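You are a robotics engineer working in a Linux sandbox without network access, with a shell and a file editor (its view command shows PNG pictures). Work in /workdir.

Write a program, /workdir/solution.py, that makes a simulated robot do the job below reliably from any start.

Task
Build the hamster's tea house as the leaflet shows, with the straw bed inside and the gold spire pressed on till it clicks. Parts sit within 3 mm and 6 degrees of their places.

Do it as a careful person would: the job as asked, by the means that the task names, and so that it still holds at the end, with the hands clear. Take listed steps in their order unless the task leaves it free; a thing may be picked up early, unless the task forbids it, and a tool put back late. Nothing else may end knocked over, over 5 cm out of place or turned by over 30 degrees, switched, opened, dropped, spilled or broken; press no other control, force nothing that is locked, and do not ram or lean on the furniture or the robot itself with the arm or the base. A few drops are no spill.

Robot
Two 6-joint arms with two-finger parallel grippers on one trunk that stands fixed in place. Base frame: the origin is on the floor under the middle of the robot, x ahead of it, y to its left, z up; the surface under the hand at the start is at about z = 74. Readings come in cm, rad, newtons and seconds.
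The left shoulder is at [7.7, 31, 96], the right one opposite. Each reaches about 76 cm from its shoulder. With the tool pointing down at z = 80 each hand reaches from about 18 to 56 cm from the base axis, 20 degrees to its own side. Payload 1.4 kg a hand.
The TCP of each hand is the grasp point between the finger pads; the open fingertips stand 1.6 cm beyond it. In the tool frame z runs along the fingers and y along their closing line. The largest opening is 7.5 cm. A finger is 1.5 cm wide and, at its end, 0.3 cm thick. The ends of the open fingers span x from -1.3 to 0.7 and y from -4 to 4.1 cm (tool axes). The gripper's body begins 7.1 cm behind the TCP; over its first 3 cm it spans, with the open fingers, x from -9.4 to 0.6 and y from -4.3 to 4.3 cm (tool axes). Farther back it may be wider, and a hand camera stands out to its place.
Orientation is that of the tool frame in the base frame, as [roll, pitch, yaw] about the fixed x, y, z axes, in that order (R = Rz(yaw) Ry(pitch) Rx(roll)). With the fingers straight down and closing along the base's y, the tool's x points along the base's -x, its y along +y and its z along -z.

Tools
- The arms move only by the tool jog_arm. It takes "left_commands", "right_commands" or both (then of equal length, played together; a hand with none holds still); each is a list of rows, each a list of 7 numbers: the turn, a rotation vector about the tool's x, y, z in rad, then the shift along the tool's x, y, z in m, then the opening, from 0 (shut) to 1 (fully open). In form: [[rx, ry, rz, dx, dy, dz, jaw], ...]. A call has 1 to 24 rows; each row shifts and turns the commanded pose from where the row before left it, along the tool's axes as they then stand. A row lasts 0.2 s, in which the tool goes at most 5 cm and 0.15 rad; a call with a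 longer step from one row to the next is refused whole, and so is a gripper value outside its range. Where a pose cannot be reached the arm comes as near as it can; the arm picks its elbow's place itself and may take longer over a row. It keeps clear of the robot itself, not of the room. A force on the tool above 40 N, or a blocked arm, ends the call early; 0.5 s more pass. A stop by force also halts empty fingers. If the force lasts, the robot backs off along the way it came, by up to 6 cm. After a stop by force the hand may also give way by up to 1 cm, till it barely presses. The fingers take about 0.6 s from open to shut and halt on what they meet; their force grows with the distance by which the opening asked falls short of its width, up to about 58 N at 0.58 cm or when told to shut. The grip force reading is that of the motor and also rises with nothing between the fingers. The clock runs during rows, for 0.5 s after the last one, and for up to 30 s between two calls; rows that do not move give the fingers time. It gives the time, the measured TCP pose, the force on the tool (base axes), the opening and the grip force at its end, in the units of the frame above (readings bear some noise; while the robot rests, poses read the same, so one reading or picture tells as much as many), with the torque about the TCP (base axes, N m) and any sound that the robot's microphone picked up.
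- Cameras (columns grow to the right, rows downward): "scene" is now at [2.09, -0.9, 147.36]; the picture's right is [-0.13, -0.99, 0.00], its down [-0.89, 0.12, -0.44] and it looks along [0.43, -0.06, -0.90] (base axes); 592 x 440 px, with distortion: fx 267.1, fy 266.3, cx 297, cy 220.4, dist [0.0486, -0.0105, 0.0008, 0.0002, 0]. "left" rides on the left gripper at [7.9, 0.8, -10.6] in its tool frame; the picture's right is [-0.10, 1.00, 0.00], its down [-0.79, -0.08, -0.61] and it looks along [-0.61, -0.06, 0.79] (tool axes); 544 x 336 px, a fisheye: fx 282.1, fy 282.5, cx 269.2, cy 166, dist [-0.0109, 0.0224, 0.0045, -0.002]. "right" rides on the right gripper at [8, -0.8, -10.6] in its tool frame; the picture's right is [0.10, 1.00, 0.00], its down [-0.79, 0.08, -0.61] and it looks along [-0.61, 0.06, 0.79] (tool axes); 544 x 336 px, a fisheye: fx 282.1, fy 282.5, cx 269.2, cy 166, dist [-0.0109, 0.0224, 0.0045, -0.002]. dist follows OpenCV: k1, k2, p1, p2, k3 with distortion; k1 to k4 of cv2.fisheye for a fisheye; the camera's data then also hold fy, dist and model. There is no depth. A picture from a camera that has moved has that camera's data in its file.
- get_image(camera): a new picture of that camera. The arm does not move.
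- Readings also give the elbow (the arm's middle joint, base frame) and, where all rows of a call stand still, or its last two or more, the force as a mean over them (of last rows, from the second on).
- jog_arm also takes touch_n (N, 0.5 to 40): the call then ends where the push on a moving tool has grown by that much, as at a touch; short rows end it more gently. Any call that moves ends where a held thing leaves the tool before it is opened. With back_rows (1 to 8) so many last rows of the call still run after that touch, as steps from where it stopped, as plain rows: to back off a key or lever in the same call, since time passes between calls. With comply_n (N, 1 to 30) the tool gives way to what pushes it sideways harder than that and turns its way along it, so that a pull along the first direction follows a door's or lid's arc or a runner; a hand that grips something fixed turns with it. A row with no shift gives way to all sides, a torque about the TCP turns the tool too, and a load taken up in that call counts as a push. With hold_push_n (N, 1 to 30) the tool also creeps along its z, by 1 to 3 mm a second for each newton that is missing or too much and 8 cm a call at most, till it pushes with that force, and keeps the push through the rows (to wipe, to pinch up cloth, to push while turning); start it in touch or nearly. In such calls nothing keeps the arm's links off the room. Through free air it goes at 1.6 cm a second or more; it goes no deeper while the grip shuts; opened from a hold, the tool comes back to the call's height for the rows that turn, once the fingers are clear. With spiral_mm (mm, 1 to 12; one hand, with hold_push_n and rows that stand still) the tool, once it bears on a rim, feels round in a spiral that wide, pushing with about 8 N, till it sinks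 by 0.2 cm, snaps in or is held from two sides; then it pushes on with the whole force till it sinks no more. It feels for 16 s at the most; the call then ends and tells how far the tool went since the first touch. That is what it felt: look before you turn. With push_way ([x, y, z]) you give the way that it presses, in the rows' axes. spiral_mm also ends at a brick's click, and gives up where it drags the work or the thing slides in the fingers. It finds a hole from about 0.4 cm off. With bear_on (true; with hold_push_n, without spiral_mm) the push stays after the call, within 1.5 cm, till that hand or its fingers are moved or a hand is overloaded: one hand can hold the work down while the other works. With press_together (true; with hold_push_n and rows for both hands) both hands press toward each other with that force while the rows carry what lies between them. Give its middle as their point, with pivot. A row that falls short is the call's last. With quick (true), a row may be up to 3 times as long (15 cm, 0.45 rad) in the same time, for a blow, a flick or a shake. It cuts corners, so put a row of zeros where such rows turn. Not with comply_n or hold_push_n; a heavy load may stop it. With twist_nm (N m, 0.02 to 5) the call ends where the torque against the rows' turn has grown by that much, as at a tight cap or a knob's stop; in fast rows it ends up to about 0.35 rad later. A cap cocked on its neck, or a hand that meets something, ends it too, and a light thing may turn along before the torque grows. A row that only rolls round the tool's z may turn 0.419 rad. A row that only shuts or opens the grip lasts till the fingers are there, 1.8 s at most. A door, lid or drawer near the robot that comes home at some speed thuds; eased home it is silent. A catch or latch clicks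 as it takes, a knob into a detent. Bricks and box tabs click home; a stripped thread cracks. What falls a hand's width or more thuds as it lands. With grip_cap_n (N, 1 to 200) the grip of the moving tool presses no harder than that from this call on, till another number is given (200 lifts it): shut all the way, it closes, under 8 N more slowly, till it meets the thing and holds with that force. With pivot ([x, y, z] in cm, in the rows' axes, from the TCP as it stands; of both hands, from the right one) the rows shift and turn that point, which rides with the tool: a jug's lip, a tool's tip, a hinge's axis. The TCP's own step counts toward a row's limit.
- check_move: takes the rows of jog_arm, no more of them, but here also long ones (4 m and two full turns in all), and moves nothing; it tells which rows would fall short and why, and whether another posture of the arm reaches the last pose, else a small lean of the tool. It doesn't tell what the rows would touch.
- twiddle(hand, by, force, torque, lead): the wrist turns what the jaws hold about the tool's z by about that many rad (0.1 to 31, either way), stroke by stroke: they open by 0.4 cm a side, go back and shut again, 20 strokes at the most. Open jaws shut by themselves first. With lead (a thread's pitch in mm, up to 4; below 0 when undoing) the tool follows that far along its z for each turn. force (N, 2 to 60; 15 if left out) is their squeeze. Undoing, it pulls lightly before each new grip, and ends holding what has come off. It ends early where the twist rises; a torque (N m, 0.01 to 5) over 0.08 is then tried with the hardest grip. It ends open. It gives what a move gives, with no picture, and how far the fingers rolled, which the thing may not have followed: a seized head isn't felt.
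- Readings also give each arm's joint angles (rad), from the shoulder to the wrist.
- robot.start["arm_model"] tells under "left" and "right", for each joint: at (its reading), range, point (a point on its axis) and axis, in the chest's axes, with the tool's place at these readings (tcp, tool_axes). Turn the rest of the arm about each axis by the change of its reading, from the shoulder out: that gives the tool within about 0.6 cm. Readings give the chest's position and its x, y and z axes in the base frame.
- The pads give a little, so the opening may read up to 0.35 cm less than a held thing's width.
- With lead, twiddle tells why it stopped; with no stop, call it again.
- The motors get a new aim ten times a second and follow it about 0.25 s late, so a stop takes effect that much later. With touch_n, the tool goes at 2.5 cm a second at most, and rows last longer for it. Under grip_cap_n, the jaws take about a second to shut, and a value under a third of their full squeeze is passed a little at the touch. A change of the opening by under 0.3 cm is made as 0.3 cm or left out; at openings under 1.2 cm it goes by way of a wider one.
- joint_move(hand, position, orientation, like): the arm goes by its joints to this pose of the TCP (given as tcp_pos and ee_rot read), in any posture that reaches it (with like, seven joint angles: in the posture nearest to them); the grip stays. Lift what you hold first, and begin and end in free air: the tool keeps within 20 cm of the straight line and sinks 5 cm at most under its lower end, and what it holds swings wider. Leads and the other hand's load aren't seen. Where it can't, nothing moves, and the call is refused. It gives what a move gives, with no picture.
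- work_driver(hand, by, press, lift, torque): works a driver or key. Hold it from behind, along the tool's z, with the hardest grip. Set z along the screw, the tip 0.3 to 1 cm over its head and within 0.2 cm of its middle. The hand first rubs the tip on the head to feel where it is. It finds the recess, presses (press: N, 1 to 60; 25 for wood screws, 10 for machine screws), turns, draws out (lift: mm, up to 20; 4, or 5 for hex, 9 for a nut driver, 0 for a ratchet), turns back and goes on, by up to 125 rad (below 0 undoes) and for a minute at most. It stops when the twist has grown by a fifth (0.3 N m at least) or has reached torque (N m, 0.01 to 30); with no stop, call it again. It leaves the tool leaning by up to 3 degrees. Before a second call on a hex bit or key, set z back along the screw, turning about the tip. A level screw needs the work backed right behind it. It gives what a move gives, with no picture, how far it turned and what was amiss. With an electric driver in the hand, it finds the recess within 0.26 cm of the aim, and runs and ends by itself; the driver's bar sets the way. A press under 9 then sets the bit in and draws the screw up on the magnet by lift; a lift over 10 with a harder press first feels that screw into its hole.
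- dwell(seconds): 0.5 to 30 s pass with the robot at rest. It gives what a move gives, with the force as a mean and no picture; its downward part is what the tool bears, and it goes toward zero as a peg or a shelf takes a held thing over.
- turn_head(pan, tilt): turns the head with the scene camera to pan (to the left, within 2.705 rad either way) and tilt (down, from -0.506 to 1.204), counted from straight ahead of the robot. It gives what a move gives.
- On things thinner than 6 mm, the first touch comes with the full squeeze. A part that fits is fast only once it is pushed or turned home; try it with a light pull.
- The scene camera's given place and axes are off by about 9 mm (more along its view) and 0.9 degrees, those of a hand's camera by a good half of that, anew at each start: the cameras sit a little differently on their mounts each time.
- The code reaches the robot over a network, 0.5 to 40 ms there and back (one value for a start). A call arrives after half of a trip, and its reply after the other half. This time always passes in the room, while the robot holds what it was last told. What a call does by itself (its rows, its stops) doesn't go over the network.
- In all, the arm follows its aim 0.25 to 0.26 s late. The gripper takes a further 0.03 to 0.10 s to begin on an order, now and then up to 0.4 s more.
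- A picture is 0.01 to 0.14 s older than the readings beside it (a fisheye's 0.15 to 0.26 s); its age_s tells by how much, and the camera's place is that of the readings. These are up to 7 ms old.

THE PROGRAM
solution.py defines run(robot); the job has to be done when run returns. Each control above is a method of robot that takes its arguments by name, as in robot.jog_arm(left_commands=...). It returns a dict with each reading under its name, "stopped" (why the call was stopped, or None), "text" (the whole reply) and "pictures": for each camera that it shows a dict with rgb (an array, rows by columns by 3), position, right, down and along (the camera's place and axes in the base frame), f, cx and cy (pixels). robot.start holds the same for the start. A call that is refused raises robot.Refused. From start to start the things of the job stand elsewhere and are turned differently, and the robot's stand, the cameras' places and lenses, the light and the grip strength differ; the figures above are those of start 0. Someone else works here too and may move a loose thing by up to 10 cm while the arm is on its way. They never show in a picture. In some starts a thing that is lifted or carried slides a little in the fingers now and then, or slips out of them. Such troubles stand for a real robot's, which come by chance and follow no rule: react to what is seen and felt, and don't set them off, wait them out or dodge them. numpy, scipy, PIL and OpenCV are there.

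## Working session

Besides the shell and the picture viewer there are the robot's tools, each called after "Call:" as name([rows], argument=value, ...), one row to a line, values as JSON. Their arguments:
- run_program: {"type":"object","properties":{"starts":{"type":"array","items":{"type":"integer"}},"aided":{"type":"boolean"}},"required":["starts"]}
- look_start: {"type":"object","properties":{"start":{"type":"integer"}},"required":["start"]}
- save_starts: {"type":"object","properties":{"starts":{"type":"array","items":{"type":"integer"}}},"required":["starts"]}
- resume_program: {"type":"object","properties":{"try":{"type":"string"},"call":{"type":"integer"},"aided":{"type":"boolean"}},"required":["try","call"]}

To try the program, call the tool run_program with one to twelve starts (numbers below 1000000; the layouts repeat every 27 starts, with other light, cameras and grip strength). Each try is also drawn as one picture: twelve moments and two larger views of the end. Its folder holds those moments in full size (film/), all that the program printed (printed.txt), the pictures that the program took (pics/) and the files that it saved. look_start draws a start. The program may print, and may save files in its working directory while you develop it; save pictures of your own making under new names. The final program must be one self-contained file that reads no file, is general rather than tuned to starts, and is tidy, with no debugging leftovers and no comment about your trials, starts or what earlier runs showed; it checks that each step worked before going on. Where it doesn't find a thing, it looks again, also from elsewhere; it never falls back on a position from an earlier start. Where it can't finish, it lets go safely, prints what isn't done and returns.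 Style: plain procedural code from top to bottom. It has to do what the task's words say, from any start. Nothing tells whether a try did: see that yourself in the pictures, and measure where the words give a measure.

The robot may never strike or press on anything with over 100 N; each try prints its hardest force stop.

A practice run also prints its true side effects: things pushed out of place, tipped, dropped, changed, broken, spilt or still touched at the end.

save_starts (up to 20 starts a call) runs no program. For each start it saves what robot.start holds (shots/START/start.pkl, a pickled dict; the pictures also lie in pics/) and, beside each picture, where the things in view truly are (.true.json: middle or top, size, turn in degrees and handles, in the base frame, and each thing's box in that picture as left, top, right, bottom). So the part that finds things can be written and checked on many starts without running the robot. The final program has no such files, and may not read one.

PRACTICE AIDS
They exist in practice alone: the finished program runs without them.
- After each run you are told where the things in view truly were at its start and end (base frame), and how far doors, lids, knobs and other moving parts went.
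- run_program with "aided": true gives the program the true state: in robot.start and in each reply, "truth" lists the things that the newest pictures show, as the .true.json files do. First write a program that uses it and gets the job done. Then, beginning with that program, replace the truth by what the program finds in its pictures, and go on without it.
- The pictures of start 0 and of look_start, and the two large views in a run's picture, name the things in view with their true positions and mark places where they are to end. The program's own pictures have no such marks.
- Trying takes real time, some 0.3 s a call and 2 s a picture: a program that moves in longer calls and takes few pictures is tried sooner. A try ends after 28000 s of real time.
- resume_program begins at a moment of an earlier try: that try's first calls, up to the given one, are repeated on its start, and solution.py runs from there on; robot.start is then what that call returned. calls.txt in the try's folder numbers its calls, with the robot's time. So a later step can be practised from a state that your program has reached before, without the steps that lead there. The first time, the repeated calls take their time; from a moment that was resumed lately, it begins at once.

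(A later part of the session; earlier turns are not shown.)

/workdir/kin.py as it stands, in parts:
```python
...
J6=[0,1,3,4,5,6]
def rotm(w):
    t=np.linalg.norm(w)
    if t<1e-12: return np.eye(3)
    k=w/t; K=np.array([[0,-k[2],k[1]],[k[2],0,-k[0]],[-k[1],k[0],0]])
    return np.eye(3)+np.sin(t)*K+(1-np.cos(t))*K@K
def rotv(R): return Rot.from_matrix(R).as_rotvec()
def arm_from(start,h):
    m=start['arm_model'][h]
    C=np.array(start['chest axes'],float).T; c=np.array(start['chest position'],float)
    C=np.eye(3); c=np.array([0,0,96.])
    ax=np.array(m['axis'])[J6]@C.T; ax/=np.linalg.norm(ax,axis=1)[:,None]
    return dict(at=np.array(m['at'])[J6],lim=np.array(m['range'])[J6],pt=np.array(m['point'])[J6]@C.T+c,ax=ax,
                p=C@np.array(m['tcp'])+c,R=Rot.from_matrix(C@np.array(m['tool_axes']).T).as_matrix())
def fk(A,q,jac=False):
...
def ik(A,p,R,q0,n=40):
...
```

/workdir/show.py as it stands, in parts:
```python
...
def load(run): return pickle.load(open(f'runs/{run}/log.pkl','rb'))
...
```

Call:
run_program(starts=[1])

```text
start 1: the program ran to its end; ended at 113 s after 148 calls; force stops 0; side effects: none; picture: runs/005_start1/film.png
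truly, at the start (base frame, cm): straw bed block middle [28.7, 34.6, 76.3], turned 100.0 degrees; grooved corner post middle [54.1, 19.0, 80.3], turned -90.0 degrees; grooved corner post middle [54.1, 24.8, 80.3], turned -90.0 degrees; grooved corner post middle [54.1, 30.6, 80.3], turned -90.0 degrees; grooved corner post middle [54.1, 36.4, 80.3], turned -90.0 degrees; paper-paned wall middle [47.5, 31.0, 79.2], turned -90.0 degrees; round-window wall middle [34.1, 23.5, 79.2], turned -90.0 degrees; round-window wall middle [34.1, 34.5, 79.2], turned -90.0 degrees; doorway wall middle [41.5, 22.5, 79.2], turned -90.0 degrees; wide lower roof middle [48.5, -19.0, 77.1], turned -90.0 degrees; red upper storey middle [47.3, -39.2, 77.1], turned 33.0 degrees; pointed top roof middle [32.3, -15.8, 78.2], turned -175.0 degrees; veranda railing middle [39.8, -31.5, 77.5], turned -90.0 degrees; veranda railing middle [34.3, -31.5, 77.5], turned -90.0 degrees; gold roof spire middle [29.8, -29.6, 76.4], turned 2.0 degrees
truly, at the end (base frame, cm): straw bed block middle [28.7, 34.6, 76.3], turned 100.0 degrees; grooved corner post middle [54.1, 19.0, 80.3], turned -90.0 degrees; grooved corner post middle [54.1, 24.8, 80.3], turned -90.0 degrees; grooved corner post middle [54.1, 30.6, 80.3], turned -90.0 degrees; grooved corner post middle [54.1, 36.4, 80.3], turned -90.0 degrees; paper-paned wall middle [47.5, 31.0, 79.2], turned -90.0 degrees; round-window wall middle [34.1, 23.5, 79.2], turned -90.0 degrees; round-window wall middle [34.1, 34.5, 79.2], turned -90.0 degrees; doorway wall middle [41.5, 22.5, 79.2], turned -90.0 degrees; wide lower roof middle [48.5, -19.0, 77.1], turned -90.0 degrees; red upper storey middle [47.3, -39.2, 77.1], turned 33.0 degrees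; pointed top roof middle [32.3, -15.8, 78.2], turned -175.0 degrees; veranda railing middle [39.8, -31.5, 77.5], turned -90.0 degrees; veranda railing middle [34.3, -31.5, 77.5], turned -90.0 degrees; gold roof spire middle [29.8, -29.6, 76.4], turned 2.0 degrees; tea house floor middle [42.3, 1.0, 76.4], turned -90.0 degrees
0.15  0.02] dq [ -0.9  -2.1   3.4 -10.  -11.4 -12.5] tau [ 0.22 -0.08 -0.3  -0.24 -0.1  -0.  ] None
j5 50 t 100.2 err [ 0.04 -0.15 -0.  ] dq [ -1.1  -3.6   6.7 -12.5 -12.1 -11.6] tau [-0.32 -0.01 -0.15 -0.16  0.11 -0.07] None
j5 60 t 100.9 err [ 0.04 -0.14 -0.  ] dq [ -1.4  -2.    4.1 -10.  -13.3 -16.8] tau [-0.19  0.01 -0.19 -0.19  0.05 -0.08] None
j5 70 t 101.7 err [ 0.03 -0.16  0.01] dq [ -0.3  -1.7   3.3  -8.8 -11.2 -12.6] tau [-0.12 -0.34 -0.29 -0.08 -0.   -0.07] None
j5 80 t 102.4 err [ 0.03 -0.15  0.01] dq [ -0.7  -2.8   5.1 -10.6 -12.6 -16.6] tau [-0.2  -0.39 -0.65 -0.43  0.06 -0.02] None
j5 70 t 103.1 err [ 0.05 -0.16 -0.  ] dq [ -1.4  -2.4   4.8 -10.3 -11.6  -3.4] tau [-0.24 -0.42 -0.76 -0.5   0.06 -0.01] None
j5 60 t 103.8 err [ 0.03 -0.22 -0.  ] dq [ -1.1  -3.    5.8 -10.8 -12.1   5. ] tau [-0.3  -0.28 -0.45 -0.3   0.06  0.04] None
j5 50 t 104.6 err [ 0.03 -0.27 -0.  ] dq [ -0.2  -1.9   3.9  -9.1 -10.5  15. ] tau [ 0.18  0.24 -0.   -0.19 -0.14  0.09] None
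j5 40 t 105.3 err [ 0.06 -0.22 -0.02] dq [ -2.   -2.3   5.3 -10.5 -11.8  15.8] tau [-0.16 -0.58 -0.78 -0.43 -0.02  0.1 ] None
j5 30 t 106.0 err [ 0.05 -0.25 -0.03] dq [ -1.6  -2.    5.2 -10.4 -11.9  17.7] tau [-0.2  -0.33 -0.4  -0.21  0.04  0.05] None
j5 20 t 106.8 err [ 0.03 -0.29 -0.03] dq [ -0.4  -1.3   4.   -9.2 -11.1  19.6] tau [-0.2   0.42  0.78  0.5   0.01  0.  ] None
j5 10 t 107.5 err [ 0.03 -0.29 -0.  ] dq [ -0.8  -1.6   3.2  -8.1 -11.7  19.8] tau [ 0.18  0.45  0.55  0.25 -0.17  0.09] None
j5 -0 t 108.2 err [-0.01 -0.31  0.  ] dq [  0.2  -2.2   4.1  -8.1 -11.6  19.5] tau [ 0.22  0.74  0.99  0.51 -0.16  0.02] None
j5 -10 t 109.0 err [-0.06 -0.26 -0.01] dq [ -0.2  -2.4   4.4  -5.7 -11.6  19.2] tau [-0.42 -0.24 -0.66 -0.53  0.11  0.08] None
j5 -20 t 109.7 err [-0.06 -0.26 -0.01] dq [ -0.6  -2.8   5.   -6.3 -12.9  17.3] tau [ 0.42  0.04 -0.42 -0.44 -0.27  0.17] None
j5 -30 t 110.4 err [-0.06 -0.27 -0.02] dq [ -0.3  -3.4   6.4  -8.  -12.4  19. ] tau [-0.44 -0.26 -0.68 -0.5   0.08  0.08] None
j5 -40 t 111.2 err [-0.07 -0.25 -0.05] dq [ -0.1  -2.2   5.6  -6.3 -10.8  19.1] tau [ 0.06  0.04 -0.07 -0.08 -0.08  0.03] None
j5 -50 t 111.9 err [-0.05 -0.24 -0.01] dq [ -0.8  -1.8   3.3  -4.9 -11.7  18.1] tau [-0.02 -0.22 -0.21 -0.08 -0.08  0.05] None
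j5 -60 t 112.6 err [-0.08 -0.3  -0.01] dq [  1.2  -1.3   2.5  -3.8 -10.1  21.6] tau [ 0.11 -0.3  -0.48 -0.33 -0.1   0.1 ] None
j5 -0 t 113.4 err [-0.07 -0.11 -0.02] dq [  0.3  -3.1   5.8  -6.8 -10.8 -16.8] tau [-0.39  0.36  0.64  0.39  0.09 -0.11] None
```

```bash
cd /workdir; grep -E "^(jm|dwell|zero|rot|back|j[0-4] )" runs/005_start1/printed.txt | cut -c1-150 | awk 'NR<=79 || NR%2==0' | sed 's/ None//; s/  */ /g'; sed -n 2,28p runs/005_start1/printed.txt | grep -v -E "^(left|right)_|chest|head|^(jm|dwell|zero|rot|back|j[0-4] )"
```

```text
jm t 1.6 err [-1.24 -0.1 0.12] dq [ 8.7 -22.8 26.7 13.7 -28.9 -46.4] tau [ 0.39 1.07 2.54 1.88 -0.25 -0.16]
dwell t 3.1 err [-1.03 -0.08 0.19] dq [ 8.9 -23.3 25.5 10.8 -12.5 -9. ] tau [ 0.03 0.61 2.1 1.73 -0.07 -0.17]
jm t 3.8 err [-1.02 -0.08 0.2 ] dq [ 8.1 -23.9 26.1 9.8 -14.6 -9.9] tau [ 0.25 1.09 2.4 1.77 -0.13 -0.17]
jm t 4.5 err [-0.99 -0.19 0.26] dq [ 10.2 -26.1 28. 5.3 -12.9 -6.8] tau [ 0.54 1.36 2.88 2.05 -0.25 -0.15]
jm t 5.3 err [-0.43 -0.48 0.3 ] dq [ 10.2 -5.6 -4.1 12.2 -11. 0. ] tau [ 0.22 -0.65 -0.65 -0.2 -0.13 0.01]
jm t 6.0 err [-0.41 -0.05 0.3 ] dq [ 1.3 -15.3 11. 3.5 -13.1 -9.8] tau [ 0.1 0.4 1.05 0.84 -0.06 -0.1 ]
zero t 6.8 err [-0.41 -0.05 0.3 ] dq [ 1.3 -15.3 11. 3.5 -13.1 -9.8] tau [-0.15 0.31 1.23 1.07 0.03 -0.16]
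zero t 8.1 err [-0.4 -0.06 0.3 ] dq [ 1.4 -14.7 10.2 3.8 -13.1 -9.7] tau [-0.61 0.36 1.23 1.02 0.18 -0.18]
rot t 9.8 err [ 0.47 -0.21 0.18] dq [ 10.2 5.8 -9.9 -13.5 27.1 51. ] tau [ 0.54 -0.34 -0.96 -0.66 -0.31 0.07]
back t 11.8 err [0.28 0.03 0.26] dq [ -9.6 -22.5 28.6 -41.5 -25.9 -42.2] tau [-0.42 1.09 2.31 1.6 0.14 -0.22]
j0 4 t 12.5 err [-0.06 0.23 0.29] dq [ -9.2 -22.3 24.2 -17.8 -16.3 -10.8] tau [-0.48 1.26 2.83 2. 0.18 -0.27]
j0 8 t 13.2 err [-0.09 0.28 0.32] dq [ -9.8 -23.1 24. -15.1 -15.1 -8.2] tau [-0.59 0.86 2.31 1.71 0.17 -0.24]
j0 12 t 14.0 err [-0.1 0.23 0.32] dq [ -7.7 -22.4 23. -14.8 -12.8 -8.1] tau [-0.32 0.9 2.28 1.64 0.05 -0.2 ]
j0 16 t 14.7 err [-0.04 0.32 0.41] dq [-10.3 -22.4 19.5 -11.3 -13. -8.7] tau [-0.3 1.3 2.67 1.83 0.07 -0.21]
j0 20 t 15.5 err [-0.03 0.26 0.39] dq [ -9.2 -18. 13.1 -6.2 -13.4 -8.1] tau [-0.33 0.52 2.02 1.64 0.09 -0.19]
j0 24 t 16.3 err [0.05 0.4 0.4 ] dq [-13. -17.9 12.4 -5.7 -13.4 -7.9] tau [-0.58 0.16 0.97 0.85 0.18 -0.13]
j0 28 t 17.0 err [-0.03 0.2 0.38] dq [ -7.8 -16.7 11.5 -5.5 -12.7 -8.6] tau [-0.91 1.35 2.29 1.42 0.29 -0.21]
j0 32 t 17.7 err [-0. 0.26 0.4 ] dq [ -8.6 -17. 11.2 -5.3 -11. -7.6] tau [-0.51 0.95 2.07 1.44 0.14 -0.22]
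j0 28 t 18.5 err [-0.1 0.06 0.4 ] dq [ -3.5 -17.9 12.7 -6.9 -10.8 -8.6] tau [-0.04 0.77 1.63 1.11 -0.06 -0.13]
j0 24 t 19.2 err [-0.16 -0.04 0.4 ] dq [ -1. -16.9 11. -5.3 -11.1 -7.9] tau [ 0.03 -0.11 -0.04 0.03 -0.03 -0.04]
j0 20 t 19.9 err [-0.17 -0.11 0.38] dq [ 0.6 -15.9 10.3 -5.6 -11.3 -8.3] tau [ 0.36 -0.15 0.43 0.52 -0.16 -0.03]
j0 16 t 20.7 err [-0.25 -0.22 0.39] dq [ 3.6 -16.5 10.8 -5.4 -11. -7.4] tau [-0.07 0.21 0.47 0.36 0.03 -0.11]
j0 12 t 21.4 err [-0.31 -0.33 0.39] dq [ 6.9 -16.1 10.1 -4.6 -10. -7. ] tau [ 0.11 -0.58 -0.17 0.18 -0.05 -0.05]
j0 8 t 22.1 err [-0.37 -0.47 0.39] dq [ 10.2 -15.8 9.7 -4.6 -10.2 -7.7] tau [ 0.45 -0.11 0.19 0.27 -0.19 -0.02]
j0 4 t 22.9 err [-0.33 -0.42 0.4 ] dq [ 8.8 -16.6 10.8 -6.1 -10.4 -7.4] tau [ 0.31 -0.04 0.06 0.1 -0.13 -0.07]
j0 0 t 23.6 err [-0.38 -0.49 0.36] dq [ 10.4 -16.3 11.8 -6.7 -11.3 -8.5] tau [ 0.05 0.2 0.26 0.15 -0.05 0.01]
j0 -4 t 24.3 err [-0.34 -0.47 0.38] dq [ 9.5 -15.5 9.8 -5.5 -11.3 -8.4] tau [ 0.23 0.35 0.52 0.32 -0.09 -0.04]
j0 -8 t 25.1 err [-0.33 -0.41 0.37] dq [ 8.8 -16.5 11.8 -6.7 -9.5 -7.2] tau [ 0.05 -0.06 0.22 0.27 -0.02 -0.08]
j0 -12 t 25.8 err [-0.39 -0.51 0.37] dq [ 11.8 -16.5 11.7 -6.2 -8.7 -7.2] tau [ 0.34 -0.3 0.01 0.18 -0.16 -0.02]
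j0 -16 t 26.5 err [-0.35 -0.5 0.36] dq [ 11. -14.7 9.1 -4.4 -8.6 -5.7] tau [ 0.41 -0.41 -0.1 0.16 -0.14 -0.07]
j0 -20 t 27.3 err [-0.39 -0.49 0.35] dq [ 11.3 -16.2 11.8 -5.7 -8.9 -6.4] tau [-0.21 -0.32 -0.36 -0.14 0.05 -0.03]
j0 -24 t 28.0 err [-0.38 -0.5 0.33] dq [ 11.3 -15.6 11.7 -6.2 -8.9 -6.4] tau [ 0.57 -0.21 -0.34 -0.19 -0.27 0.02]
j0 0 t 28.7 err [-0.02 0.2 0.36] dq [ -7.3 -16.2 11.5 -6.4 -10.9 -7.1] tau [-0.5 -0.15 0.11 0.21 0.17 -0.11]
j1 4 t 29.4 err [-0.02 0.18 0.51] dq [ -6.7 -17.6 8.1 -2.7 -9.8 -6.1] tau [-0.32 1. 1.99 1.35 0.1 -0.19]
j1 8 t 30.2 err [-0. 0.17 0.67] dq [ -6.7 -21.6 8.1 -2.7 -9.8 -6.1] tau [-0.62 0.14 0.91 0.8 0.2 -0.16]
j1 12 t 30.9 err [0.02 0.16 0.83] dq [ -6.5 -25.4 8.1 -2.9 -9.7 -5.9] tau [-0.11 -0.09 0.34 0.4 0.03 -0.1 ]
j1 16 t 31.6 err [0.02 0.14 0.95] dq [ -6.2 -29.3 10. -4.8 -9.6 -5.6] tau [-0.4 -0.27 0.92 1.08 0.16 -0.15]
j1 20 t 32.4 err [0.02 0.16 1. ] dq [ -6.5 -30.8 10.4 -4.5 -9.9 -7.3] tau [-0.4 -0.8 -0.34 0.14 0.17 -0.1 ]
j1 24 t 33.1 err [0.03 0.15 0.81] dq [ -6.7 -26.2 10.3 -5.5 -10.7 -7.4] tau [-0.19 0.03 0.81 0.76 0.01 -0.08]
j1 28 t 33.8 err [0.03 0.14 0.97] dq [ -5.9 -29.6 9.7 -4.4 -8.6 -6.5] tau [ 0.08 -0.71 0.1 0.54 -0.04 -0.07]
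j1 32 t 34.6 err [0.02 0.14 1.08] dq [ -6.2 -32.9 10.7 -4.4 -9.6 -6.4] tau [-0.3 -0.82 0.01 0.52 0.13 -0.1 ]
j1 28 t 35.3 err [-0.01 0.14 0.9 ] dq [ -5.8 -29. 11.3 -4.8 -9.5 -6.1] tau [-0.13 -0.01 0.5 0.51 0.03 -0.05]
j1 24 t 36.0 err [-0.02 0.15 0.73] dq [ -5.8 -25. 11.3 -4.8 -9.5 -6.1] tau [-0.37 -0.02 0.58 0.58 0.14 -0.09]
j1 20 t 36.8 err [-0.04 0.16 0.58] dq [ -5.8 -21.1 11. -4.4 -9.5 -6.1] tau [-0.93 0.32 1.24 0.99 0.31 -0.18]
j1 16 t 37.5 err [-0.06 0.16 0.41] dq [ -5.6 -16.9 10.7 -4.3 -9.4 -5.9] tau [-0.17 -0.1 -0.01 0.09 0.03 -0. ]
j1 12 t 38.2 err [-0.07 0.17 0.25] dq [ -5.6 -12.9 10.4 -3.9 -9.4 -5.9] tau [-0.16 0.25 0.66 0.5 0.05 -0.08]
j1 8 t 39.0 err [-0.09 0.17 0.08] dq [-5.6 -8.9 10.4 -3.9 -9.4 -5.9] tau [-0.34 0.68 1.44 0.99 0.09 -0.14]
j1 4 t 39.7 err [-0.11 0.17 -0.07] dq [-5.4 -4.8 9.7 -3.4 -9.4 -5.7] tau [-0.32 -0.13 -0.5 -0.4 0.13 -0.02]
j1 0 t 40.4 err [-0.12 0.18 -0.23] dq [-5.1 -2.5 12.3 -6. -8.4 -5.7] tau [-0.57 -0.33 -0.5 -0.29 0.22 -0.01]
j1 -4 t 41.1 err [-0.13 0.19 -0.4 ] dq [-5.1 1.5 12.3 -6. -8.4 -5.7] tau [-0.03 0.21 0.36 0.21 -0.04 -0.01]
j1 -8 t 41.9 err [-0.15 0.19 -0.55] dq [-5.1 5.4 11.9 -5.6 -8.4 -5.7] tau [-0.01 0.66 0.64 0.19 -0.04 0.01]
j1 -12 t 42.6 err [-0.16 0.17 -0.69] dq [-4.5 9.7 10.3 -4.5 -8.8 -7. ] tau [ 0.06 0.26 -0.02 -0.17 -0.06 -0.01]
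j1 -16 t 43.4 err [-0.17 0.18 -0.85] dq [-4.8 13.4 10.5 -4.5 -9.2 -5.4] tau [-0.1 0.61 0.56 0.17 0.02 -0.06]
j1 -20 t 44.1 err [-0.17 0.17 -1.01] dq [-4.7 17.9 9.3 -3.8 -9.2 -5.4] tau [ 0.14 0.86 0.8 0.25 -0.11 -0.07]
j1 -24 t 44.8 err [-0.18 0.18 -1.15] dq [-4.3 20.1 11.5 -6. -8.2 -5.3] tau [-0.37 0.21 -0.12 -0.24 0.1 -0.02]
j1 0 t 45.5 err [-0.11 0.13 -0.18] dq [-4.5 -1.9 9.3 -4. -9.1 -5.2] tau [-0.4 0.12 0.21 0.15 0.1 -0.06]
j2 4 t 46.3 err [-0.02 0.08 -0.08] dq [-4.1 -1.9 5.7 -4.2 -8.7 -6.6] tau [-0.46 0.02 0.23 0.2 0.15 -0.07]
j2 8 t 47.0 err [0.07 0.03 0.04] dq [-4.1 -1.9 1.7 -4.2 -8.7 -6.6] tau [-0.24 -0.57 -0.52 -0.18 0.07 -0.07]
j2 12 t 47.7 err [ 0.16 -0.02 0.15] dq [-4. -2.2 -1.8 -4.4 -8.7 -6.5] tau [ 0.11 -0.88 -1.36 -0.82 -0.04 0.05]
j2 16 t 48.7 err [ 0.09 -0.01 0.06] dq [-3.3 -2.4 2.1 -6.1 -8. -5. ] tau [ 0.19 -0.85 -1.32 -0.78 -0.12 0.04]
j2 20 t 49.4 err [ 0.18 -0.07 0.15] dq [-3.2 -0.5 -4.3 -3.4 -8.1 -5.5] tau [-0.02 -0.57 -1.06 -0.7 -0. 0.05]
j2 24 t 50.1 err [ 0.21 -0.09 0.22] dq [-3.3 -2.5 -3.8 -5. -8.5 -5.4] tau [-0.23 -1.04 -1.8 -1.13 0.07 0.03]
j2 28 t 50.9 err [ 0.2 -0.08 0.2 ] dq [-3.8 -2.7 -2.8 -5.7 -9.6 -5.3] tau [-0.07 -0.66 -1.28 -0.84 0.02 -0. ]
j2 32 t 51.6 err [ 0.29 -0.12 0.29] dq [-3.2 -2.3 -6.8 -5.2 -7.6 -4.6] tau [-0.26 -0.67 -0.73 -0.32 0.11 -0.03]
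j2 28 t 52.3 err [ 0.19 -0.08 0.18] dq [-3. -2.1 -3.1 -5.1 -7.6 -4.4] tau [-0.12 -1.06 -1.75 -1.06 -0.01 0.04]
j2 24 t 53.1 err [ 0.09 -0.03 0.07] dq [-2.9 -2.4 1.4 -5.3 -7.5 -4.3] tau [-0.14 -0.67 -0.73 -0.32 0.05 -0.05]
j2 20 t 53.8 err [-0.01 0.02 -0.04] dq [-2.9 -2.4 5.4 -5.3 -7.5 -4.3] tau [-0.43 0.14 0.34 0.23 0.15 -0.12]
j2 16 t 54.5 err [-0.1 0.07 -0.14] dq [-3.5 -2.8 9.7 -6.1 -9.5 -5. ] tau [-0.59 -0.45 -0.32 -0.01 0.23 -0.13]
j2 12 t 55.3 err [-0.19 0.12 -0.26] dq [-3.5 -2.8 13.7 -6.1 -9.5 -5. ] tau [-0.36 0.37 0.38 0.17 0.11 -0.1 ]
j2 8 t 56.0 err [-0.28 0.16 -0.37] dq [-3.4 -2.3 16.9 -5.8 -9.5 -4.9] tau [ 0.11 0.93 1.9 1.28 -0.08 -0.15]
j2 4 t 56.7 err [-0.37 0.21 -0.47] dq [-3.4 -2.4 20.2 -5.1 -9.5 -4.9] tau [-0.1 0.11 0.56 0.49 0. -0.05]
j2 0 t 57.5 err [-0.45 0.26 -0.57] dq [-3.6 -1.7 22.8 -4.4 -9.5 -5.1] tau [ 0.37 0.75 1.21 0.74 -0.18 -0.09]
j2 -4 t 58.2 err [-0.44 0.22 -0.55] dq [-2.6 -2.3 22.8 -5. -8.7 -4.1] tau [-0.84 1.46 2.09 1.17 0.28 -0.22]
j2 -8 t 58.9 err [-0.35 0.2 -0.47] dq [-3.4 -0.7 17.7 -3.4 -9.4 -5.7] tau [-0.08 1.31 1.91 1.08 0.03 -0.15]
j2 -12 t 59.6 err [-0.37 0.21 -0.47] dq [-2.9 -1.8 19. -3.4 -7.7 -3.9] tau [ 0.24 1.16 2.01 1.27 -0.11 -0.15]
j2 -16 t 60.4 err [-0.45 0.26 -0.56] dq [-3.1 -1.1 21.3 -2.3 -7.8 -4.1] tau [-0.28 1.13 1.58 0.88 0.1 -0.15]
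j2 -20 t 61.1 err [-0.31 0.16 -0.39] dq [-2.6 -2.4 17.4 -4.7 -8.3 -4.6] tau [-0.29 1.03 1.8 1.16 0.09 -0.17]
j2 -24 t 61.8 err [-0.29 0.15 -0.4 ] dq [-2.5 -2. 17.1 -5.1 -7.9 -4.3] tau [-0.04 0.52 1.19 0.86 0. -0.13]
j2 0 t 62.6 err [ 0.25 -0.12 0.29] dq [-3.3 -1.6 -7.5 -3.3 -9.1 -4.7] tau [-0.39 -0.95 -1.44 -0.85 0.18 -0.04]
j3 10 t 63.3 err [ 0.31 -0.18 0.16] dq [ -2.1 -2.1 -0.7 -14.3 -7.5 -4.6] tau [-0.33 -0.69 -1.45 -1.04 0.13 -0.02]
j3 30 t 64.8 err [ 0.36 -0.2 0.13] dq [ -2.8 -3.6 2.7 -19.9 -8.7 -4.5] tau [-0.34 -0.12 -0.46 -0.42 0.1 -0.02]
j3 50 t 66.2 err [ 0.44 -0.25 0.12] dq [ -2.5 -3.9 3.5 -24.6 -8.7 -5.7] tau [ 0.05 -0.43 -1.06 -0.8 -0.02 0.01]
j3 70 t 67.7 err [ 0.42 -0.23 0.11] dq [ -1.8 -2.5 1. -20.7 -6.1 -4.7] tau [-0.38 -0.45 -0.71 -0.44 0.08 -0.01]
j3 70 t 69.2 err [ 0.11 -0.05 0.05] dq [-3.1 -2.5 2. -7.3 -8.6 -5.8] tau [-0.16 -0.24 -0.17 -0.05 0.08 -0.04]
j3 50 t 70.6 err [-0.31 0.16 0.01] dq [-2.7 -1.7 0.9 13.1 -8.6 -5.5] tau [-0.17 0.26 0.44 0.28 0.06 -0.07]
j3 30 t 72.2 err [-0.42 0.2 -0.01] dq [-2.1 -1.9 1.4 17.4 -8. -5.1] tau [ 0.37 -0.44 -0.51 -0.18 -0.16 -0. ]
j3 10 t 73.8 err [-0.46 0.19 -0.01] dq [-1.3 -2.1 1.3 18.9 -7.2 -3.2] tau [-0.04 0.38 0.57 0.39 -0. -0.13]
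j3 -10 t 75.2 err [-0.42 0.18 -0.03] dq [-1.9 -0.4 -1.1 20. -8. -3.8] tau [-0.34 0.2 0.28 0.19 0.14 -0.14]
j3 -30 t 76.7 err [-0.51 0.25 -0.07] dq [-2.5 -2. 2.2 21.1 -8.6 -4.1] tau [-0.19 -0.34 0.03 0.28 0.02 -0.11]
j3 -50 t 78.1 err [-0.43 0.15 -0.04] dq [-0.8 -2.9 2.9 15.8 -7.3 -3.1] tau [-0.29 -0.28 -0.62 -0.39 0.09 -0.03]
j3 0 t 79.6 err [ 0.46 -0.3 0.12] dq [ -1.3 -2.2 2.3 -25.2 -7.2 -3.8] tau [ 0.06 -0.12 -0.56 -0.53 -0.07 -0.02]
j4 20 t 81.1 err [ 0.28 -0.38 0.08] dq [ -1.8 -0.5 -0.4 -17.2 -17.8 -4.1] tau [ 0.07 -0.48 -0.76 -0.54 -0.06 0.03]
j4 40 t 82.5 err [ 0.26 -0.39 0.08] dq [ -2. -2.1 2.1 -19.1 -19.7 -5.4] tau [-0.24 -0.26 -0.76 -0.62 0.08 -0. ]
j4 60 t 84.0 err [ 0.24 -0.38 0.06] dq [ -1.4 -2.3 2.9 -19.1 -18.2 -3.8] tau [-0.26 -0.33 -0.76 -0.58 0.05 -0.02]
j4 80 t 85.5 err [ 0.2 -0.4 0.04] dq [ -1.7 -2.6 3.5 -18.8 -21.2 -4.6] tau [ 0.17 -0.81 -1.17 -0.73 -0.11 0.04]
j4 60 t 86.9 err [ 0.36 -0.04 0.1 ] dq [ -1.6 -3.9 4.9 -19.4 2.4 -4.5] tau [ 0.02 -0.73 -0.86 -0.44 0.05 -0. ]
j4 40 t 88.4 err [0.4 0.13 0.08] dq [ -1.5 -3.3 5.1 -17.8 13.5 -4.1] tau [-0.52 -0.51 -0.75 -0.45 0.26 -0. ]
j4 20 t 89.8 err [0.4 0.14 0.07] dq [ -1.5 -2.2 3.2 -15.6 13.9 -4. ] tau [-0.09 -0.45 -0.82 -0.59 0.13 0.02]
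j4 0 t 91.3 err [0.37 0.14 0.05] dq [ -1.5 -1.3 2.4 -13.7 12.9 -3.9] tau [-0.4 0. -0.33 -0.37 0.22 -0.06]
j4 -20 t 92.8 err [0.3 0.2 0.03] dq [ -1.3 -2.7 4.8 -12.7 14.5 -4.4] tau [ 0.09 0.06 0.56 0.48 0.01 -0.02]
j4 -40 t 94.2 err [0.31 0.21 0.02] dq [ 0. -2.8 4.9 -12.5 19.3 -3.1] tau [ 0.24 0.15 -0.16 -0.25 -0.05 -0. ]
j4 -60 t 95.8 err [0.29 0.27 0.01] dq [ -0.5 -3. 5.2 -10.8 20.3 -3. ] tau [ 0.04 0.04 0.3 0.27 0.04 -0.07]
t: 1.6
```

```bash
cd /workdir; cat > mot.py <<'E'
import cv2, pickle, time
DOWN=np.diag([-1.,1,-1])
def Rz(a): return rotm(np.array([0,0,np.radians(a)]))
def Ry(a): return rotm(np.array([0,np.radians(a),0]))
def Rx(a): return rotm(np.array([np.radians(a),0,0]))
def TR(yaw,tilt): return Rz(yaw)@Ry(-tilt)@DOWN
S={}
LOG=open('log.txt','w')
def log(*a): print(*a,file=LOG,flush=True)
BAND=np.array([10,26,19,20,17,17])*1e-3
def pose(r,h): return np.array(r[h+'_tcp_pos'],float), Rot.from_euler('xyz',r[h+'_ee_rot']).as_matrix()
def qread(r,h): return ik(S[h]['A'],*pose(r,h),np.array(r[h+'_joint angles'])[J6])[0]
def init(robot):
    S['robot']=robot; S['r']=robot.start; S['log']=[]
    for h in ('left','right'):
        S[h]=dict(A=arm_from(robot.start,h),jaw=1.0)
        q=qread(robot.start,h); sync(h,q)
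def sync(h,q):
    a=S[h]; p,R=fk(a['A'],q)
    S['r']=S['robot'].joint_move(hand=h,position=p.tolist(),orientation=Rot.from_matrix(R).as_euler('xyz').tolist())
    a['cmd']=(p,R); a['q']=q.copy(); a['off']=np.zeros(6)
def send(h,qs,**kw):
    a=S[h]; rows=[]; p0,R0=a['cmd']
    for q in qs:
        p,R=fk(a['A'],np.clip(q,a['A']['lim'][:,0]+.003,a['A']['lim'][:,1]-.003))
        rows.append([*map(float,rotv(R0.T@R)),*map(float,R0.T@(p-p0)/100),float(a['jaw'])]); p0,R0=p,R
    for i in range(0,len(rows),24):
        r=S['robot'].jog_arm(**{h+'_commands':rows[i:i+24]},**kw); S['r']=r
        if r['stopped'] or 'out of reach' in r['text']:
            log('STOP',r['stopped'],[l for l in r['text'].split('\n') if 'reach' in l]); sync(h,qread(r,h)); return r
    a['cmd']=(p0,R0); return r
def go(h,p,R,jaw=None,step=2.5,hold=2,**kw):
    a=S[h]
    if jaw is not None: a['jaw']=jaw
    p=np.array(p,float); q=qread(S['r'],h); p0,R0=fk(a['A'],q); w=rotv(R@R0.T)
    n=max(1,int(np.ceil(max(np.linalg.norm(p-p0)/step,np.linalg.norm(w)/0.08))))
    qs=[]
    for i in range(1,n+1):
        qn,e=ik(a['A'],p0+(p-p0)*i/n,rotm(w*i/n)@R0,q)
        qn[2]=max(qn[2],.27)
        d=qn-q; a['off']=np.where(np.abs(d)>1.5e-3,BAND*np.sign(d),a['off']*0.5); q=qn; qs.append(q+a['off'])
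    r=send(h,qs+[qs[-1]]*hold,**kw)
    pp,RR=pose(r,h)
    log(h,'go',p.round(1),'ikerr %.2f'%e,'err',(pp-p).round(2),'dq',((qread(r,h)-q)*1e3).round(0),'F',r[h+'_contact_force'],'gap',r[h+'_finger_gap'],'t',r['t'])
    return r
def grip(h,jaw,**kw):
    S[h]['jaw']=jaw
    r=S['robot'].jog_arm(**{h+'_commands':[[0,0,0,0,0,0,jaw]]*3},**kw); S['r']=r
    log(h,'grip',jaw,r[h+'_finger_gap'],r[h+'_grip_force'],r['stopped']); return r
def snap(cam,tag):
    r=S['robot'].get_image(camera=cam)
    S['log'].append((tag,cam,r,S['r']))
    return r
def save(name='log.pkl'): pickle.dump(S['log'],open(name,'wb'))
CAM={'left':np.array([7.95,.8,-10.58]),'right':np.array([7.95,-.8,-10.58])}
def look(h,target,dist,yaw=0,tilt=0,aim=15):
    R=TR(yaw,tilt); a=np.radians(37.5-aim)
    return np.array(target)-R@(CAM[h]+np.array([-np.sin(a),0,np.cos(a)])*dist),R
E
cat > e3.py <<'E'
def run(robot):
    init(robot)
    def see(h,tag,*a,via=True,**k):
        p,R=look(h,*a,**k)
        if via:
            p0,R0=pose(S['r'],h); z=max(p0[2],p[2],88)
            go(h,[*p0[:2],z],R0,hold=0); go(h,[*p[:2],z],R,hold=0)
        go(h,p,R); snap(h,tag)
    h='right'
    see(h,'f0',[37.3,-4,77.2],22,20,-5,aim=10)
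    see(h,'f1',[39.3,-4,77.2],17,0,0,aim=14)
    see(h,'f2',[35,-4,77.2],16,0,-5,aim=14)
    see(h,'f3',[35,-9,77.2],11,0,40,aim=18)
    see(h,'f4',[37,-4,77.2],17,60,20,aim=14)
    see(h,'f5',[37,-4,77.2],17,100,10,aim=14)
    see(h,'p0',[49.1,14,84.5],9,70,55,aim=18)
    see(h,'p1',[49.1,14,80],14,70,50,aim=18)
    see(h,'w0',[43.5,-24,77],19,0,-5,aim=12)
    see(h,'w1',[43.5,-24,77],16,-20,35,aim=15)
    see(h,'w2',[43.5,-24,77],17,80,10,aim=15)
    see(h,'t0',[26.8,-19.9,78.5],17,10,-10,aim=15)
    see(h,'t1',[26.8,-19.9,78.5],12,100,30,aim=18)
    see(h,'r0',[32,-36.5,77.5],14,-10,20,aim=18)
    see(h,'r1',[32,-36.5,77.5],14,-80,15,aim=18)
    see(h,'s0',[24.6,-42,78],16,-30,-10,aim=18)
    see(h,'s1',[24.6,-42,78],13,-110,20,aim=18)
    see(h,'g0',[51.9,-37.3,76.4],10,-10,45,aim=18)
    see(h,'g1',[51.9,-37.3,76.4],15,-10,10,aim=18)
    go(h,[40,-35,95],DOWN); go(h,[28,-35,97],DOWN)
    h='left'
    go(h,[30,35,97],DOWN)
    see(h,'p2',[49.1,20,84.9],14.5,0,5,aim=22)
    see(h,'p3',[49.1,25.6,84.5],9,-10,45,aim=18)
    see(h,'a0',[40,22,79],22,0,15,aim=15)
    see(h,'a1',[29,24,79],21,0,0,aim=15)
    see(h,'a2',[33,24,79],22,-80,0,aim=15)
    see(h,'a3',[36.5,17.5,79],17,-30,25,aim=15)
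    see(h,'b0',[24.9,9.9,76.5],16,-50,-5,aim=18)
    see(h,'f6',[37.3,-4,77.2],18,-50,20,aim=14)
    # post to the other camera
    go(h,[40,14,92],TR(0,25)); go(h,[49.1,14,89],TR(0,25),jaw=.6); snap(h,'pg0')
    go(h,[49.1,14,82.5],TR(0,25),step=1); snap(h,'pg1'); grip(h,0); snap(h,'pg2')
    go(h,[49.1,14,86],TR(0,25),step=1); snap(h,'pg3')
    go(h,[45,10,94],TR(0,25)); go(h,[40,2,97],TR(0,25)); snap(h,'pg4')
    p,R=look('right',[40,2,91],15,80,50,aim=20); go('right',p+[0,-10,0],R); go('right',p,R); snap('right','pg5')
    save()
E
cat kin.py mot.py e3.py > solution.py
```

```text
(no output)
```

Call:
run_program(starts=[0], aided=true)

```text
start 0: the program crashed; ended at 2 s after 4 calls; force stops 0; side effects: none; picture: runs/006_start0/film.png
truly, at the start (base frame, cm): straw bed block middle [24.9, 9.9, 76.3], turned -11.0 degrees; grooved corner post middle [49.1, 14.0, 80.3], turned -90.0 degrees; grooved corner post middle [49.1, 19.8, 80.3], turned -90.0 degrees; grooved corner post middle [49.1, 25.6, 80.3], turned -90.0 degrees; grooved corner post middle [49.1, 31.4, 80.3], turned -90.0 degrees; paper-paned wall middle [42.5, 26.0, 79.2], turned -90.0 degrees; round-window wall middle [29.1, 18.5, 79.2], turned -90.0 degrees; round-window wall middle [29.1, 29.5, 79.2], turned -90.0 degrees; doorway wall middle [36.5, 17.5, 79.2], turned -90.0 degrees; wide lower roof middle [43.5, -24.0, 77.1], turned -90.0 degrees; red upper storey middle [24.6, -42.0, 77.5], turned 163.0 degrees; pointed top roof middle [26.8, -19.9, 78.2], turned 111.0 degrees; veranda railing middle [34.8, -36.5, 77.5], turned -90.0 degrees; veranda railing middle [29.3, -36.5, 77.5], turned -90.0 degrees; gold roof spire middle [51.9, -37.3, 76.4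], turned -98.0 degrees; tea house floor middle [37.3, -4.0, 76.4], turned -90.0 degrees
truly, at the end (base frame, cm): straw bed block middle [24.9, 9.9, 76.3], turned -11.0 degrees; grooved corner post middle [49.1, 14.0, 80.3], turned -90.0 degrees; grooved corner post middle [49.1, 19.8, 80.3], turned -90.0 degrees; grooved corner post middle [49.1, 25.6, 80.3], turned -90.0 degrees; grooved corner post middle [49.1, 31.4, 80.3], turned -90.0 degrees; paper-paned wall middle [42.5, 26.0, 79.2], turned -90.0 degrees; round-window wall middle [29.1, 18.5, 79.2], turned -90.0 degrees; round-window wall middle [29.1, 29.5, 79.2], turned -90.0 degrees; doorway wall middle [36.5, 17.5, 79.2], turned -90.0 degrees; wide lower roof middle [43.5, -24.0, 77.1], turned -90.0 degrees; red upper storey middle [24.6, -42.0, 77.5], turned 163.0 degrees; pointed top roof middle [26.8, -19.9, 78.2], turned 111.0 degrees; veranda railing middle [34.8, -36.5, 77.5], turned -90.0 degrees; veranda railing middle [29.3, -36.5, 77.5], turned -90.0 degrees; gold roof spire middle [51.9, -37.3, 76.4], turned -98.0 degrees; tea house floor middle [37.3, -4.0, 76.4], turned -90.0 degrees
Traceback (most recent call last):
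  File "solution.py", line 104, in run
    see(h,'f0',[37.3,-4,77.2],22,20,-5,aim=10)
    ~~~^^^^^^^^^^^^^^^^^^^^^^^^^^^^^^^^^^^^^^^
  File "solution.py", line 101, in see
    go(h,[*p0[:2],z],R0,hold=0); go(h,[*p[:2],z],R,hold=0)
                                 ~~^^^^^^^^^^^^^^^^^^^^^^^
  File "solution.py", line 78, in go
    r=send(h,qs+[qs[-1]]*hold,**kw)
  File "solution.py", line 64, in send
    r=S['robot'].jog_arm(**{h+'_commands':rows[i:i+24]},**kw); S['r']=r
Refused: row 7 steps farther than a row can; nothing moved
```

```bash
cd /workdir; python3 - <<'E'
s=open('mot.py').read()
s=s.replace("""        rows.append([*map(float,rotv(R0.T@R)),*map(float,R0.T@(p-p0)/100),float(a['jaw'])]); p0,R0=p,R
""","""        w=rotv(R0.T@R); d=p-p0; n=int(max(np.linalg.norm(w)/.145,np.linalg.norm(d)/4.8))+1
        for k in range(n):
            rows.append([*map(float,w/n),*map(float,R0.T@d/n/100),float(a['jaw'])]); R0=R0@rotm(w/n)
        p0,R0=p,R
""")
open('mot.py','w').write(s)
E
cat > fake.py <<'E'
import pickle,sys,numpy as np,runpy
from kin import *
class Fake:
    class Refused(Exception): pass
    def __init__(s,n):
        s.start=pickle.load(open(f'shots/{n}/start.pkl','rb')); s.A={h:arm_from(s.start,h) for h in('left','right')}
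        s.q={h:s.A[h]['at'].copy() for h in s.A}; s.c={h:fk(s.A[h],s.q[h]) for h in s.A}
    def rep(s):
        r=dict(s.start); r['text']=''
        for h in s.A:
            p,R=s.c[h]; s.q[h]=ik(s.A[h],p,R,s.q[h])[0]
            r[h+'_tcp_pos']=p.tolist(); r[h+'_ee_rot']=Rot.from_matrix(R).as_euler('xyz').tolist(); r[h+'_joint angles']=np.insert(s.q[h],2,0).tolist()
        return r
    def joint_move(s,hand,position,orientation,**k): s.c[hand]=(np.array(position),Rot.from_euler('xyz',orientation).as_matrix()); return s.rep()
    def jog_arm(s,**k):
        for h in s.A:
            for r in k.get(h+'_commands',[]):
                p,R=s.c[h]; s.c[h]=(p+R@np.array(r[3:6])*100,R@rotm(np.array(r[:3]))); s.q[h]=ik(s.A[h],*s.c[h],s.q[h])[0]
        return s.rep()
    def get_image(s,camera): return s.rep()
runpy.run_path('solution.py')['run'](Fake(int(sys.argv[1])))
E
cat kin.py mot.py e3.py > solution.py; python3 fake.py 0; grep -v "ikerr 0.0" log.txt | cut -c1-130
```

```text
right go [35.7 -3.7 97.2] ikerr 5.59 err [ 3.22  3.43 -0.98] dq [ 10.  26. -19.  -3. -17. -17.] F [-0.4, -0.6, 0.2] gap 7.5 t 0.0
left go [52.9 19.2 96.8] ikerr 43.29 err [-18.89   4.02 -40.79] dq [ 10.  -3. -18.  -3.  17.  17.] F [-0.6, 0.3, -0.2] gap 7.5 t 0
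left grip 0 7.5 0.2 None
```

```bash
cd /workdir; cat > kin2.py <<'E'
import numpy as np
from scipy.spatial.transform import Rotation as Rot
DOWN=np.diag([-1.,1,-1])
def rotm(w):
    t=np.linalg.norm(w)
    if t<1e-12: return np.eye(3)
    k=np.asarray(w)/t; K=np.array([[0,-k[2],k[1]],[k[2],0,-k[0]],[-k[1],k[0],0]])
    return np.eye(3)+np.sin(t)*K+(1-np.cos(t))*K@K
def rotv(R): return Rot.from_matrix(R).as_rotvec()
def rx(a): c,s=np.cos(a),np.sin(a); return np.array([[1,0,0],[0,c,-s],[0,s,c]])
def ry(a): c,s=np.cos(a),np.sin(a); return np.array([[c,0,s],[0,1,0],[-s,0,c]])
def rz(a): c,s=np.cos(a),np.sin(a); return np.array([[c,-s,0],[s,c,0],[0,0,1]])
BASE={'left':np.array([6,30,96.]),'right':np.array([6,-30,96.])}
UPPER,FORE,FORE_A,HAND,TIP=26.4,np.hypot(24.5,6),np.arctan2(6,24.5),7.4,np.array([4.4,0,16.63])
QLO=np.array([-2.5,-1.5,0.25,-1.533,-1.5,-2.056]); QHI=np.array([2.5,2.05,3.0,1.533,1.5,2.056])
def links(h,q):
    Z=rz(q[0]); s=BASE[h]+Z@[2,0,0]
    e=s+Z@ry(q[1])@[0,0,UPPER]; w4=e+Z@ry(q[1]+q[2]-FORE_A)@[0,0,FORE]
    P=Z@ry(q[1]+q[2]+q[3]-np.pi); w=w4+P@[0,0,-HAND]; R=P@rx(q[4])@rz(q[5])@DOWN
    return s,e,w4,w,w+R@TIP,R,P
def fk(h,q): return links(h,q)[4:6]
def jac(h,q):
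    s,e,w4,w,p,R,P=links(h,q); y=P[:,1]
    ax=np.array([[0,0,1],y,y,y,P[:,0],-R[:,2]]); pt=np.array([BASE[h],s,e,w4,w,w])
    return np.vstack([np.cross(ax,p-pt).T,ax.T])
def ik(h,p,R):
    w=p-R@TIP-BASE[h]; a=np.arctan2(w[1],w[0]); M=rz(-a)@R@DOWN
    pitch=np.arctan2(M[0,2],M[2,2]); b=-np.arcsin(np.clip(M[1,2],-1,1)); c=np.arctan2(M[1,0],M[1,1])
    r=np.hypot(w[0],w[1])-2+HAND*np.sin(pitch); z=w[2]+HAND*np.cos(pitch); d=np.hypot(r,z)
    k=(d*d-UPPER**2-FORE**2)/(2*UPPER*FORE)
    bend=np.arccos(np.clip(k,-1,1))
    q1=np.arctan2(r,z)-np.arctan2(FORE*np.sin(bend),UPPER+FORE*np.cos(bend)); q2=bend+FORE_A
    q=np.array([a,q1,q2,pitch+np.pi-q1-q2,b,c])
    spare=min(UPPER+FORE-d,20*(q-QLO)[[0,1,3,4,5]].min(),20*(QHI-q).min())
    return q,spare
E
python3 - <<'E'
import re
s=open('mot.py').read()
s=s.replace("DOWN=np.diag([-1.,1,-1])\n","")
s=s.replace("def qread(r,h): return ik(S[h]['A'],*pose(r,h),np.array(r[h+'_joint angles'])[J6])[0]","def qread(r,h): return ik(h,*pose(r,h))[0]")
s=s.replace("dict(A=arm_from(robot.start,h),jaw=1.0)","dict(jaw=1.0)").replace("fk(a['A'],np.clip(q,a['A']['lim'][:,0]+.003,a['A']['lim'][:,1]-.003))","fk(h,np.clip(q,QLO,QHI))").replace("fk(a['A'],","fk(h,")
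s=s.replace("qn,e=ik(a['A'],p0+(p-p0)*i/n,rotm(w*i/n)@R0,q)\n        qn[2]=max(qn[2],.27)","qn,e=ik(h,p0+(p-p0)*i/n,rotm(w*i/n)@R0)\n        qn=np.clip(qn,QLO+[0,0,.05,0,0,0],QHI)").replace("'ikerr %.2f'","'spare %.2f'")
open('mot.py','w').write(s)
E
python3 - <<'E'
from kin2 import *
import kin,pickle
st=pickle.load(open('/workdir/shots/1/start.pkl','rb'))
for h,s in (('left',-1),('right',1)):
    A=kin.arm_from(st,h)
    for i in range(3):
        q=np.array([0,.6,1.2,1,0,0])+np.random.randn(6)*.3
        p,R=fk(h,q); p2,R2=kin.fk(A,[s*q[0],q[1],q[2],q[3],np.pi/2-s*q[4],-s*q[5]])
        print((p-p2).round(3),rotv(R@R2.T).round(4),(ik(h,p,R)[0]-q).round(5))
E
cat kin2.py mot.py e3.py > solution.py; python3 fake.py 0; grep "spare -" log.txt | cut -c1-130
```

```text
[0.002 0.009 0.005] [ 0.  0. -0.] [ 0.  0. -0.  0. -0. -0.]
[0.004 0.002 0.005] [ 0.  0. -0.] [-0. -0.  0. -0.  0.  0.]
[0.003 0.003 0.007] [ 0.  0. -0.] [-0. -0.  0. -0.  0.  0.]
[-0.001  0.01  -0.011] [0.0001 0.0002 0.0002] [ 0.  0. -0.  0.  0.  0.]
[ 0.001  0.011 -0.009] [-0.      0.0002  0.0002] [-0. -0.  0.  0.  0.  0.]
[-0.005  0.01  -0.007] [0.0002 0.0002 0.0001] [ 0. -0. -0.  0.  0. -0.]
right go [35.7 -3.7 97.2] spare -3.12 err [ 2.73  3.02 -1.3 ] dq [ 10.  26. -19.  -0.  17.  17.] F [-0.4, -0.6, 0.2] gap 7.5 t 0.0
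left go [52.9 19.2 96.8] spare -3.83 err [ 1.34 -0.58 -3.77] dq [-10.  26.  -9.  -0.  17.  17.] F [-0.6, 0.3, -0.2] gap 7.5 t 0.0
```

```bash
cd /workdir; sed -i "s/37.3,-4,77.2\],22,20,-5,aim=10/37.3,-4,77.2],22,20,5,aim=10/; s/\[49.1,20,84.9\],14.5,0,5,aim=22/[49.1,20,84.9],14.5,0,25,aim=25/" e3.py; cat kin2.py mot.py e3.py > solution.py; python3 fake.py 0; grep "spare -" log.txt | cut -c1-130
```

```text
(no output)
```

Call:
run_program(starts=[0], aided=true)

```text
start 0: the program crashed; ended at 177 s after 129 calls; force stops 0; side effects: house post0 is still touched; picture: runs/007_start0/film.png
truly, at the start (base frame, cm): straw bed block middle [24.9, 9.9, 76.3], turned -11.0 degrees; grooved corner post middle [49.1, 14.0, 80.3], turned -90.0 degrees; grooved corner post middle [49.1, 19.8, 80.3], turned -90.0 degrees; grooved corner post middle [49.1, 25.6, 80.3], turned -90.0 degrees; grooved corner post middle [49.1, 31.4, 80.3], turned -90.0 degrees; paper-paned wall middle [42.5, 26.0, 79.2], turned -90.0 degrees; round-window wall middle [29.1, 18.5, 79.2], turned -90.0 degrees; round-window wall middle [29.1, 29.5, 79.2], turned -90.0 degrees; doorway wall middle [36.5, 17.5, 79.2], turned -90.0 degrees; wide lower roof middle [43.5, -24.0, 77.1], turned -90.0 degrees; red upper storey middle [24.6, -42.0, 77.5], turned 163.0 degrees; pointed top roof middle [26.8, -19.9, 78.2], turned 111.0 degrees; veranda railing middle [34.8, -36.5, 77.5], turned -90.0 degrees; veranda railing middle [29.3, -36.5, 77.5], turned -90.0 degrees; gold roof spire middle [51.9, -37.3, 76.4], turned -98.0 degrees; tea house floor middle [37.3, -4.0, 76.4], turned -90.0 degrees
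truly, at the end (base frame, cm): straw bed block middle [24.9, 9.9, 76.3], turned -11.0 degrees; grooved corner post middle [40.2, 3.0, 94.7], turned -88.0 degrees; grooved corner post middle [49.1, 19.8, 80.3], turned -90.0 degrees; grooved corner post middle [49.1, 25.6, 80.3], turned -90.0 degrees; grooved corner post middle [49.1, 31.4, 80.3], turned -90.0 degrees; paper-paned wall middle [42.5, 26.0, 79.2], turned -90.0 degrees; round-window wall middle [29.1, 18.5, 79.2], turned -90.0 degrees; round-window wall middle [29.1, 29.5, 79.2], turned -90.0 degrees; doorway wall middle [36.2, 17.5, 79.3], turned -90.0 degrees; wide lower roof middle [43.5, -24.0, 77.1], turned -90.0 degrees; red upper storey middle [24.6, -42.0, 77.5], turned 163.0 degrees; pointed top roof middle [26.8, -19.9, 78.2], turned 111.0 degrees; veranda railing middle [34.8, -36.5, 77.5], turned -90.0 degrees; veranda railing middle [29.3, -36.5, 77.5], turned -90.0 degrees; gold roof spire middle [55.4, -38.8, 74.6], turned 155.0 degrees; tea house floor middle [37.3, -4.0, 76.4], turned -90.0 degrees
Traceback (most recent call last):
  File "solution.py", line 140, in run
    p,R=look('right',[40,2,91],15,80,50,aim=20); go('right',p+[0,-10,0],R); go('right',p,R); snap('right','pg5')
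                                                                            ~~^^^^^^^^^^^^^
  File "solution.py", line 79, in go
    r=send(h,qs+[qs[-1]]*hold,**kw)
  File "solution.py", line 67, in send
    log('STOP',r['stopped'],[l for l in r['text'].split('\n') if 'reach' in l]); sync(h,qread(r,h)); return r
                                                                                 ~~~~^^^^^^^^^^^^^^
  File "solution.py", line 54, in sync
    S['r']=S['robot'].joint_move(hand=h,position=p.tolist(),orientation=Rot.from_matrix(R).as_euler('xyz').tolist())
           ~~~~~~~~~~~~~~~~~~~~~^^^^^^^^^^^^^^^^^^^^^^^^^^^^^^^^^^^^^^^^^^^^^^^^^^^^^^^^^^^^^^^^^^^^^^^^^^^^^^^^^^^^
Refused: it found no way there; nothing moved
```

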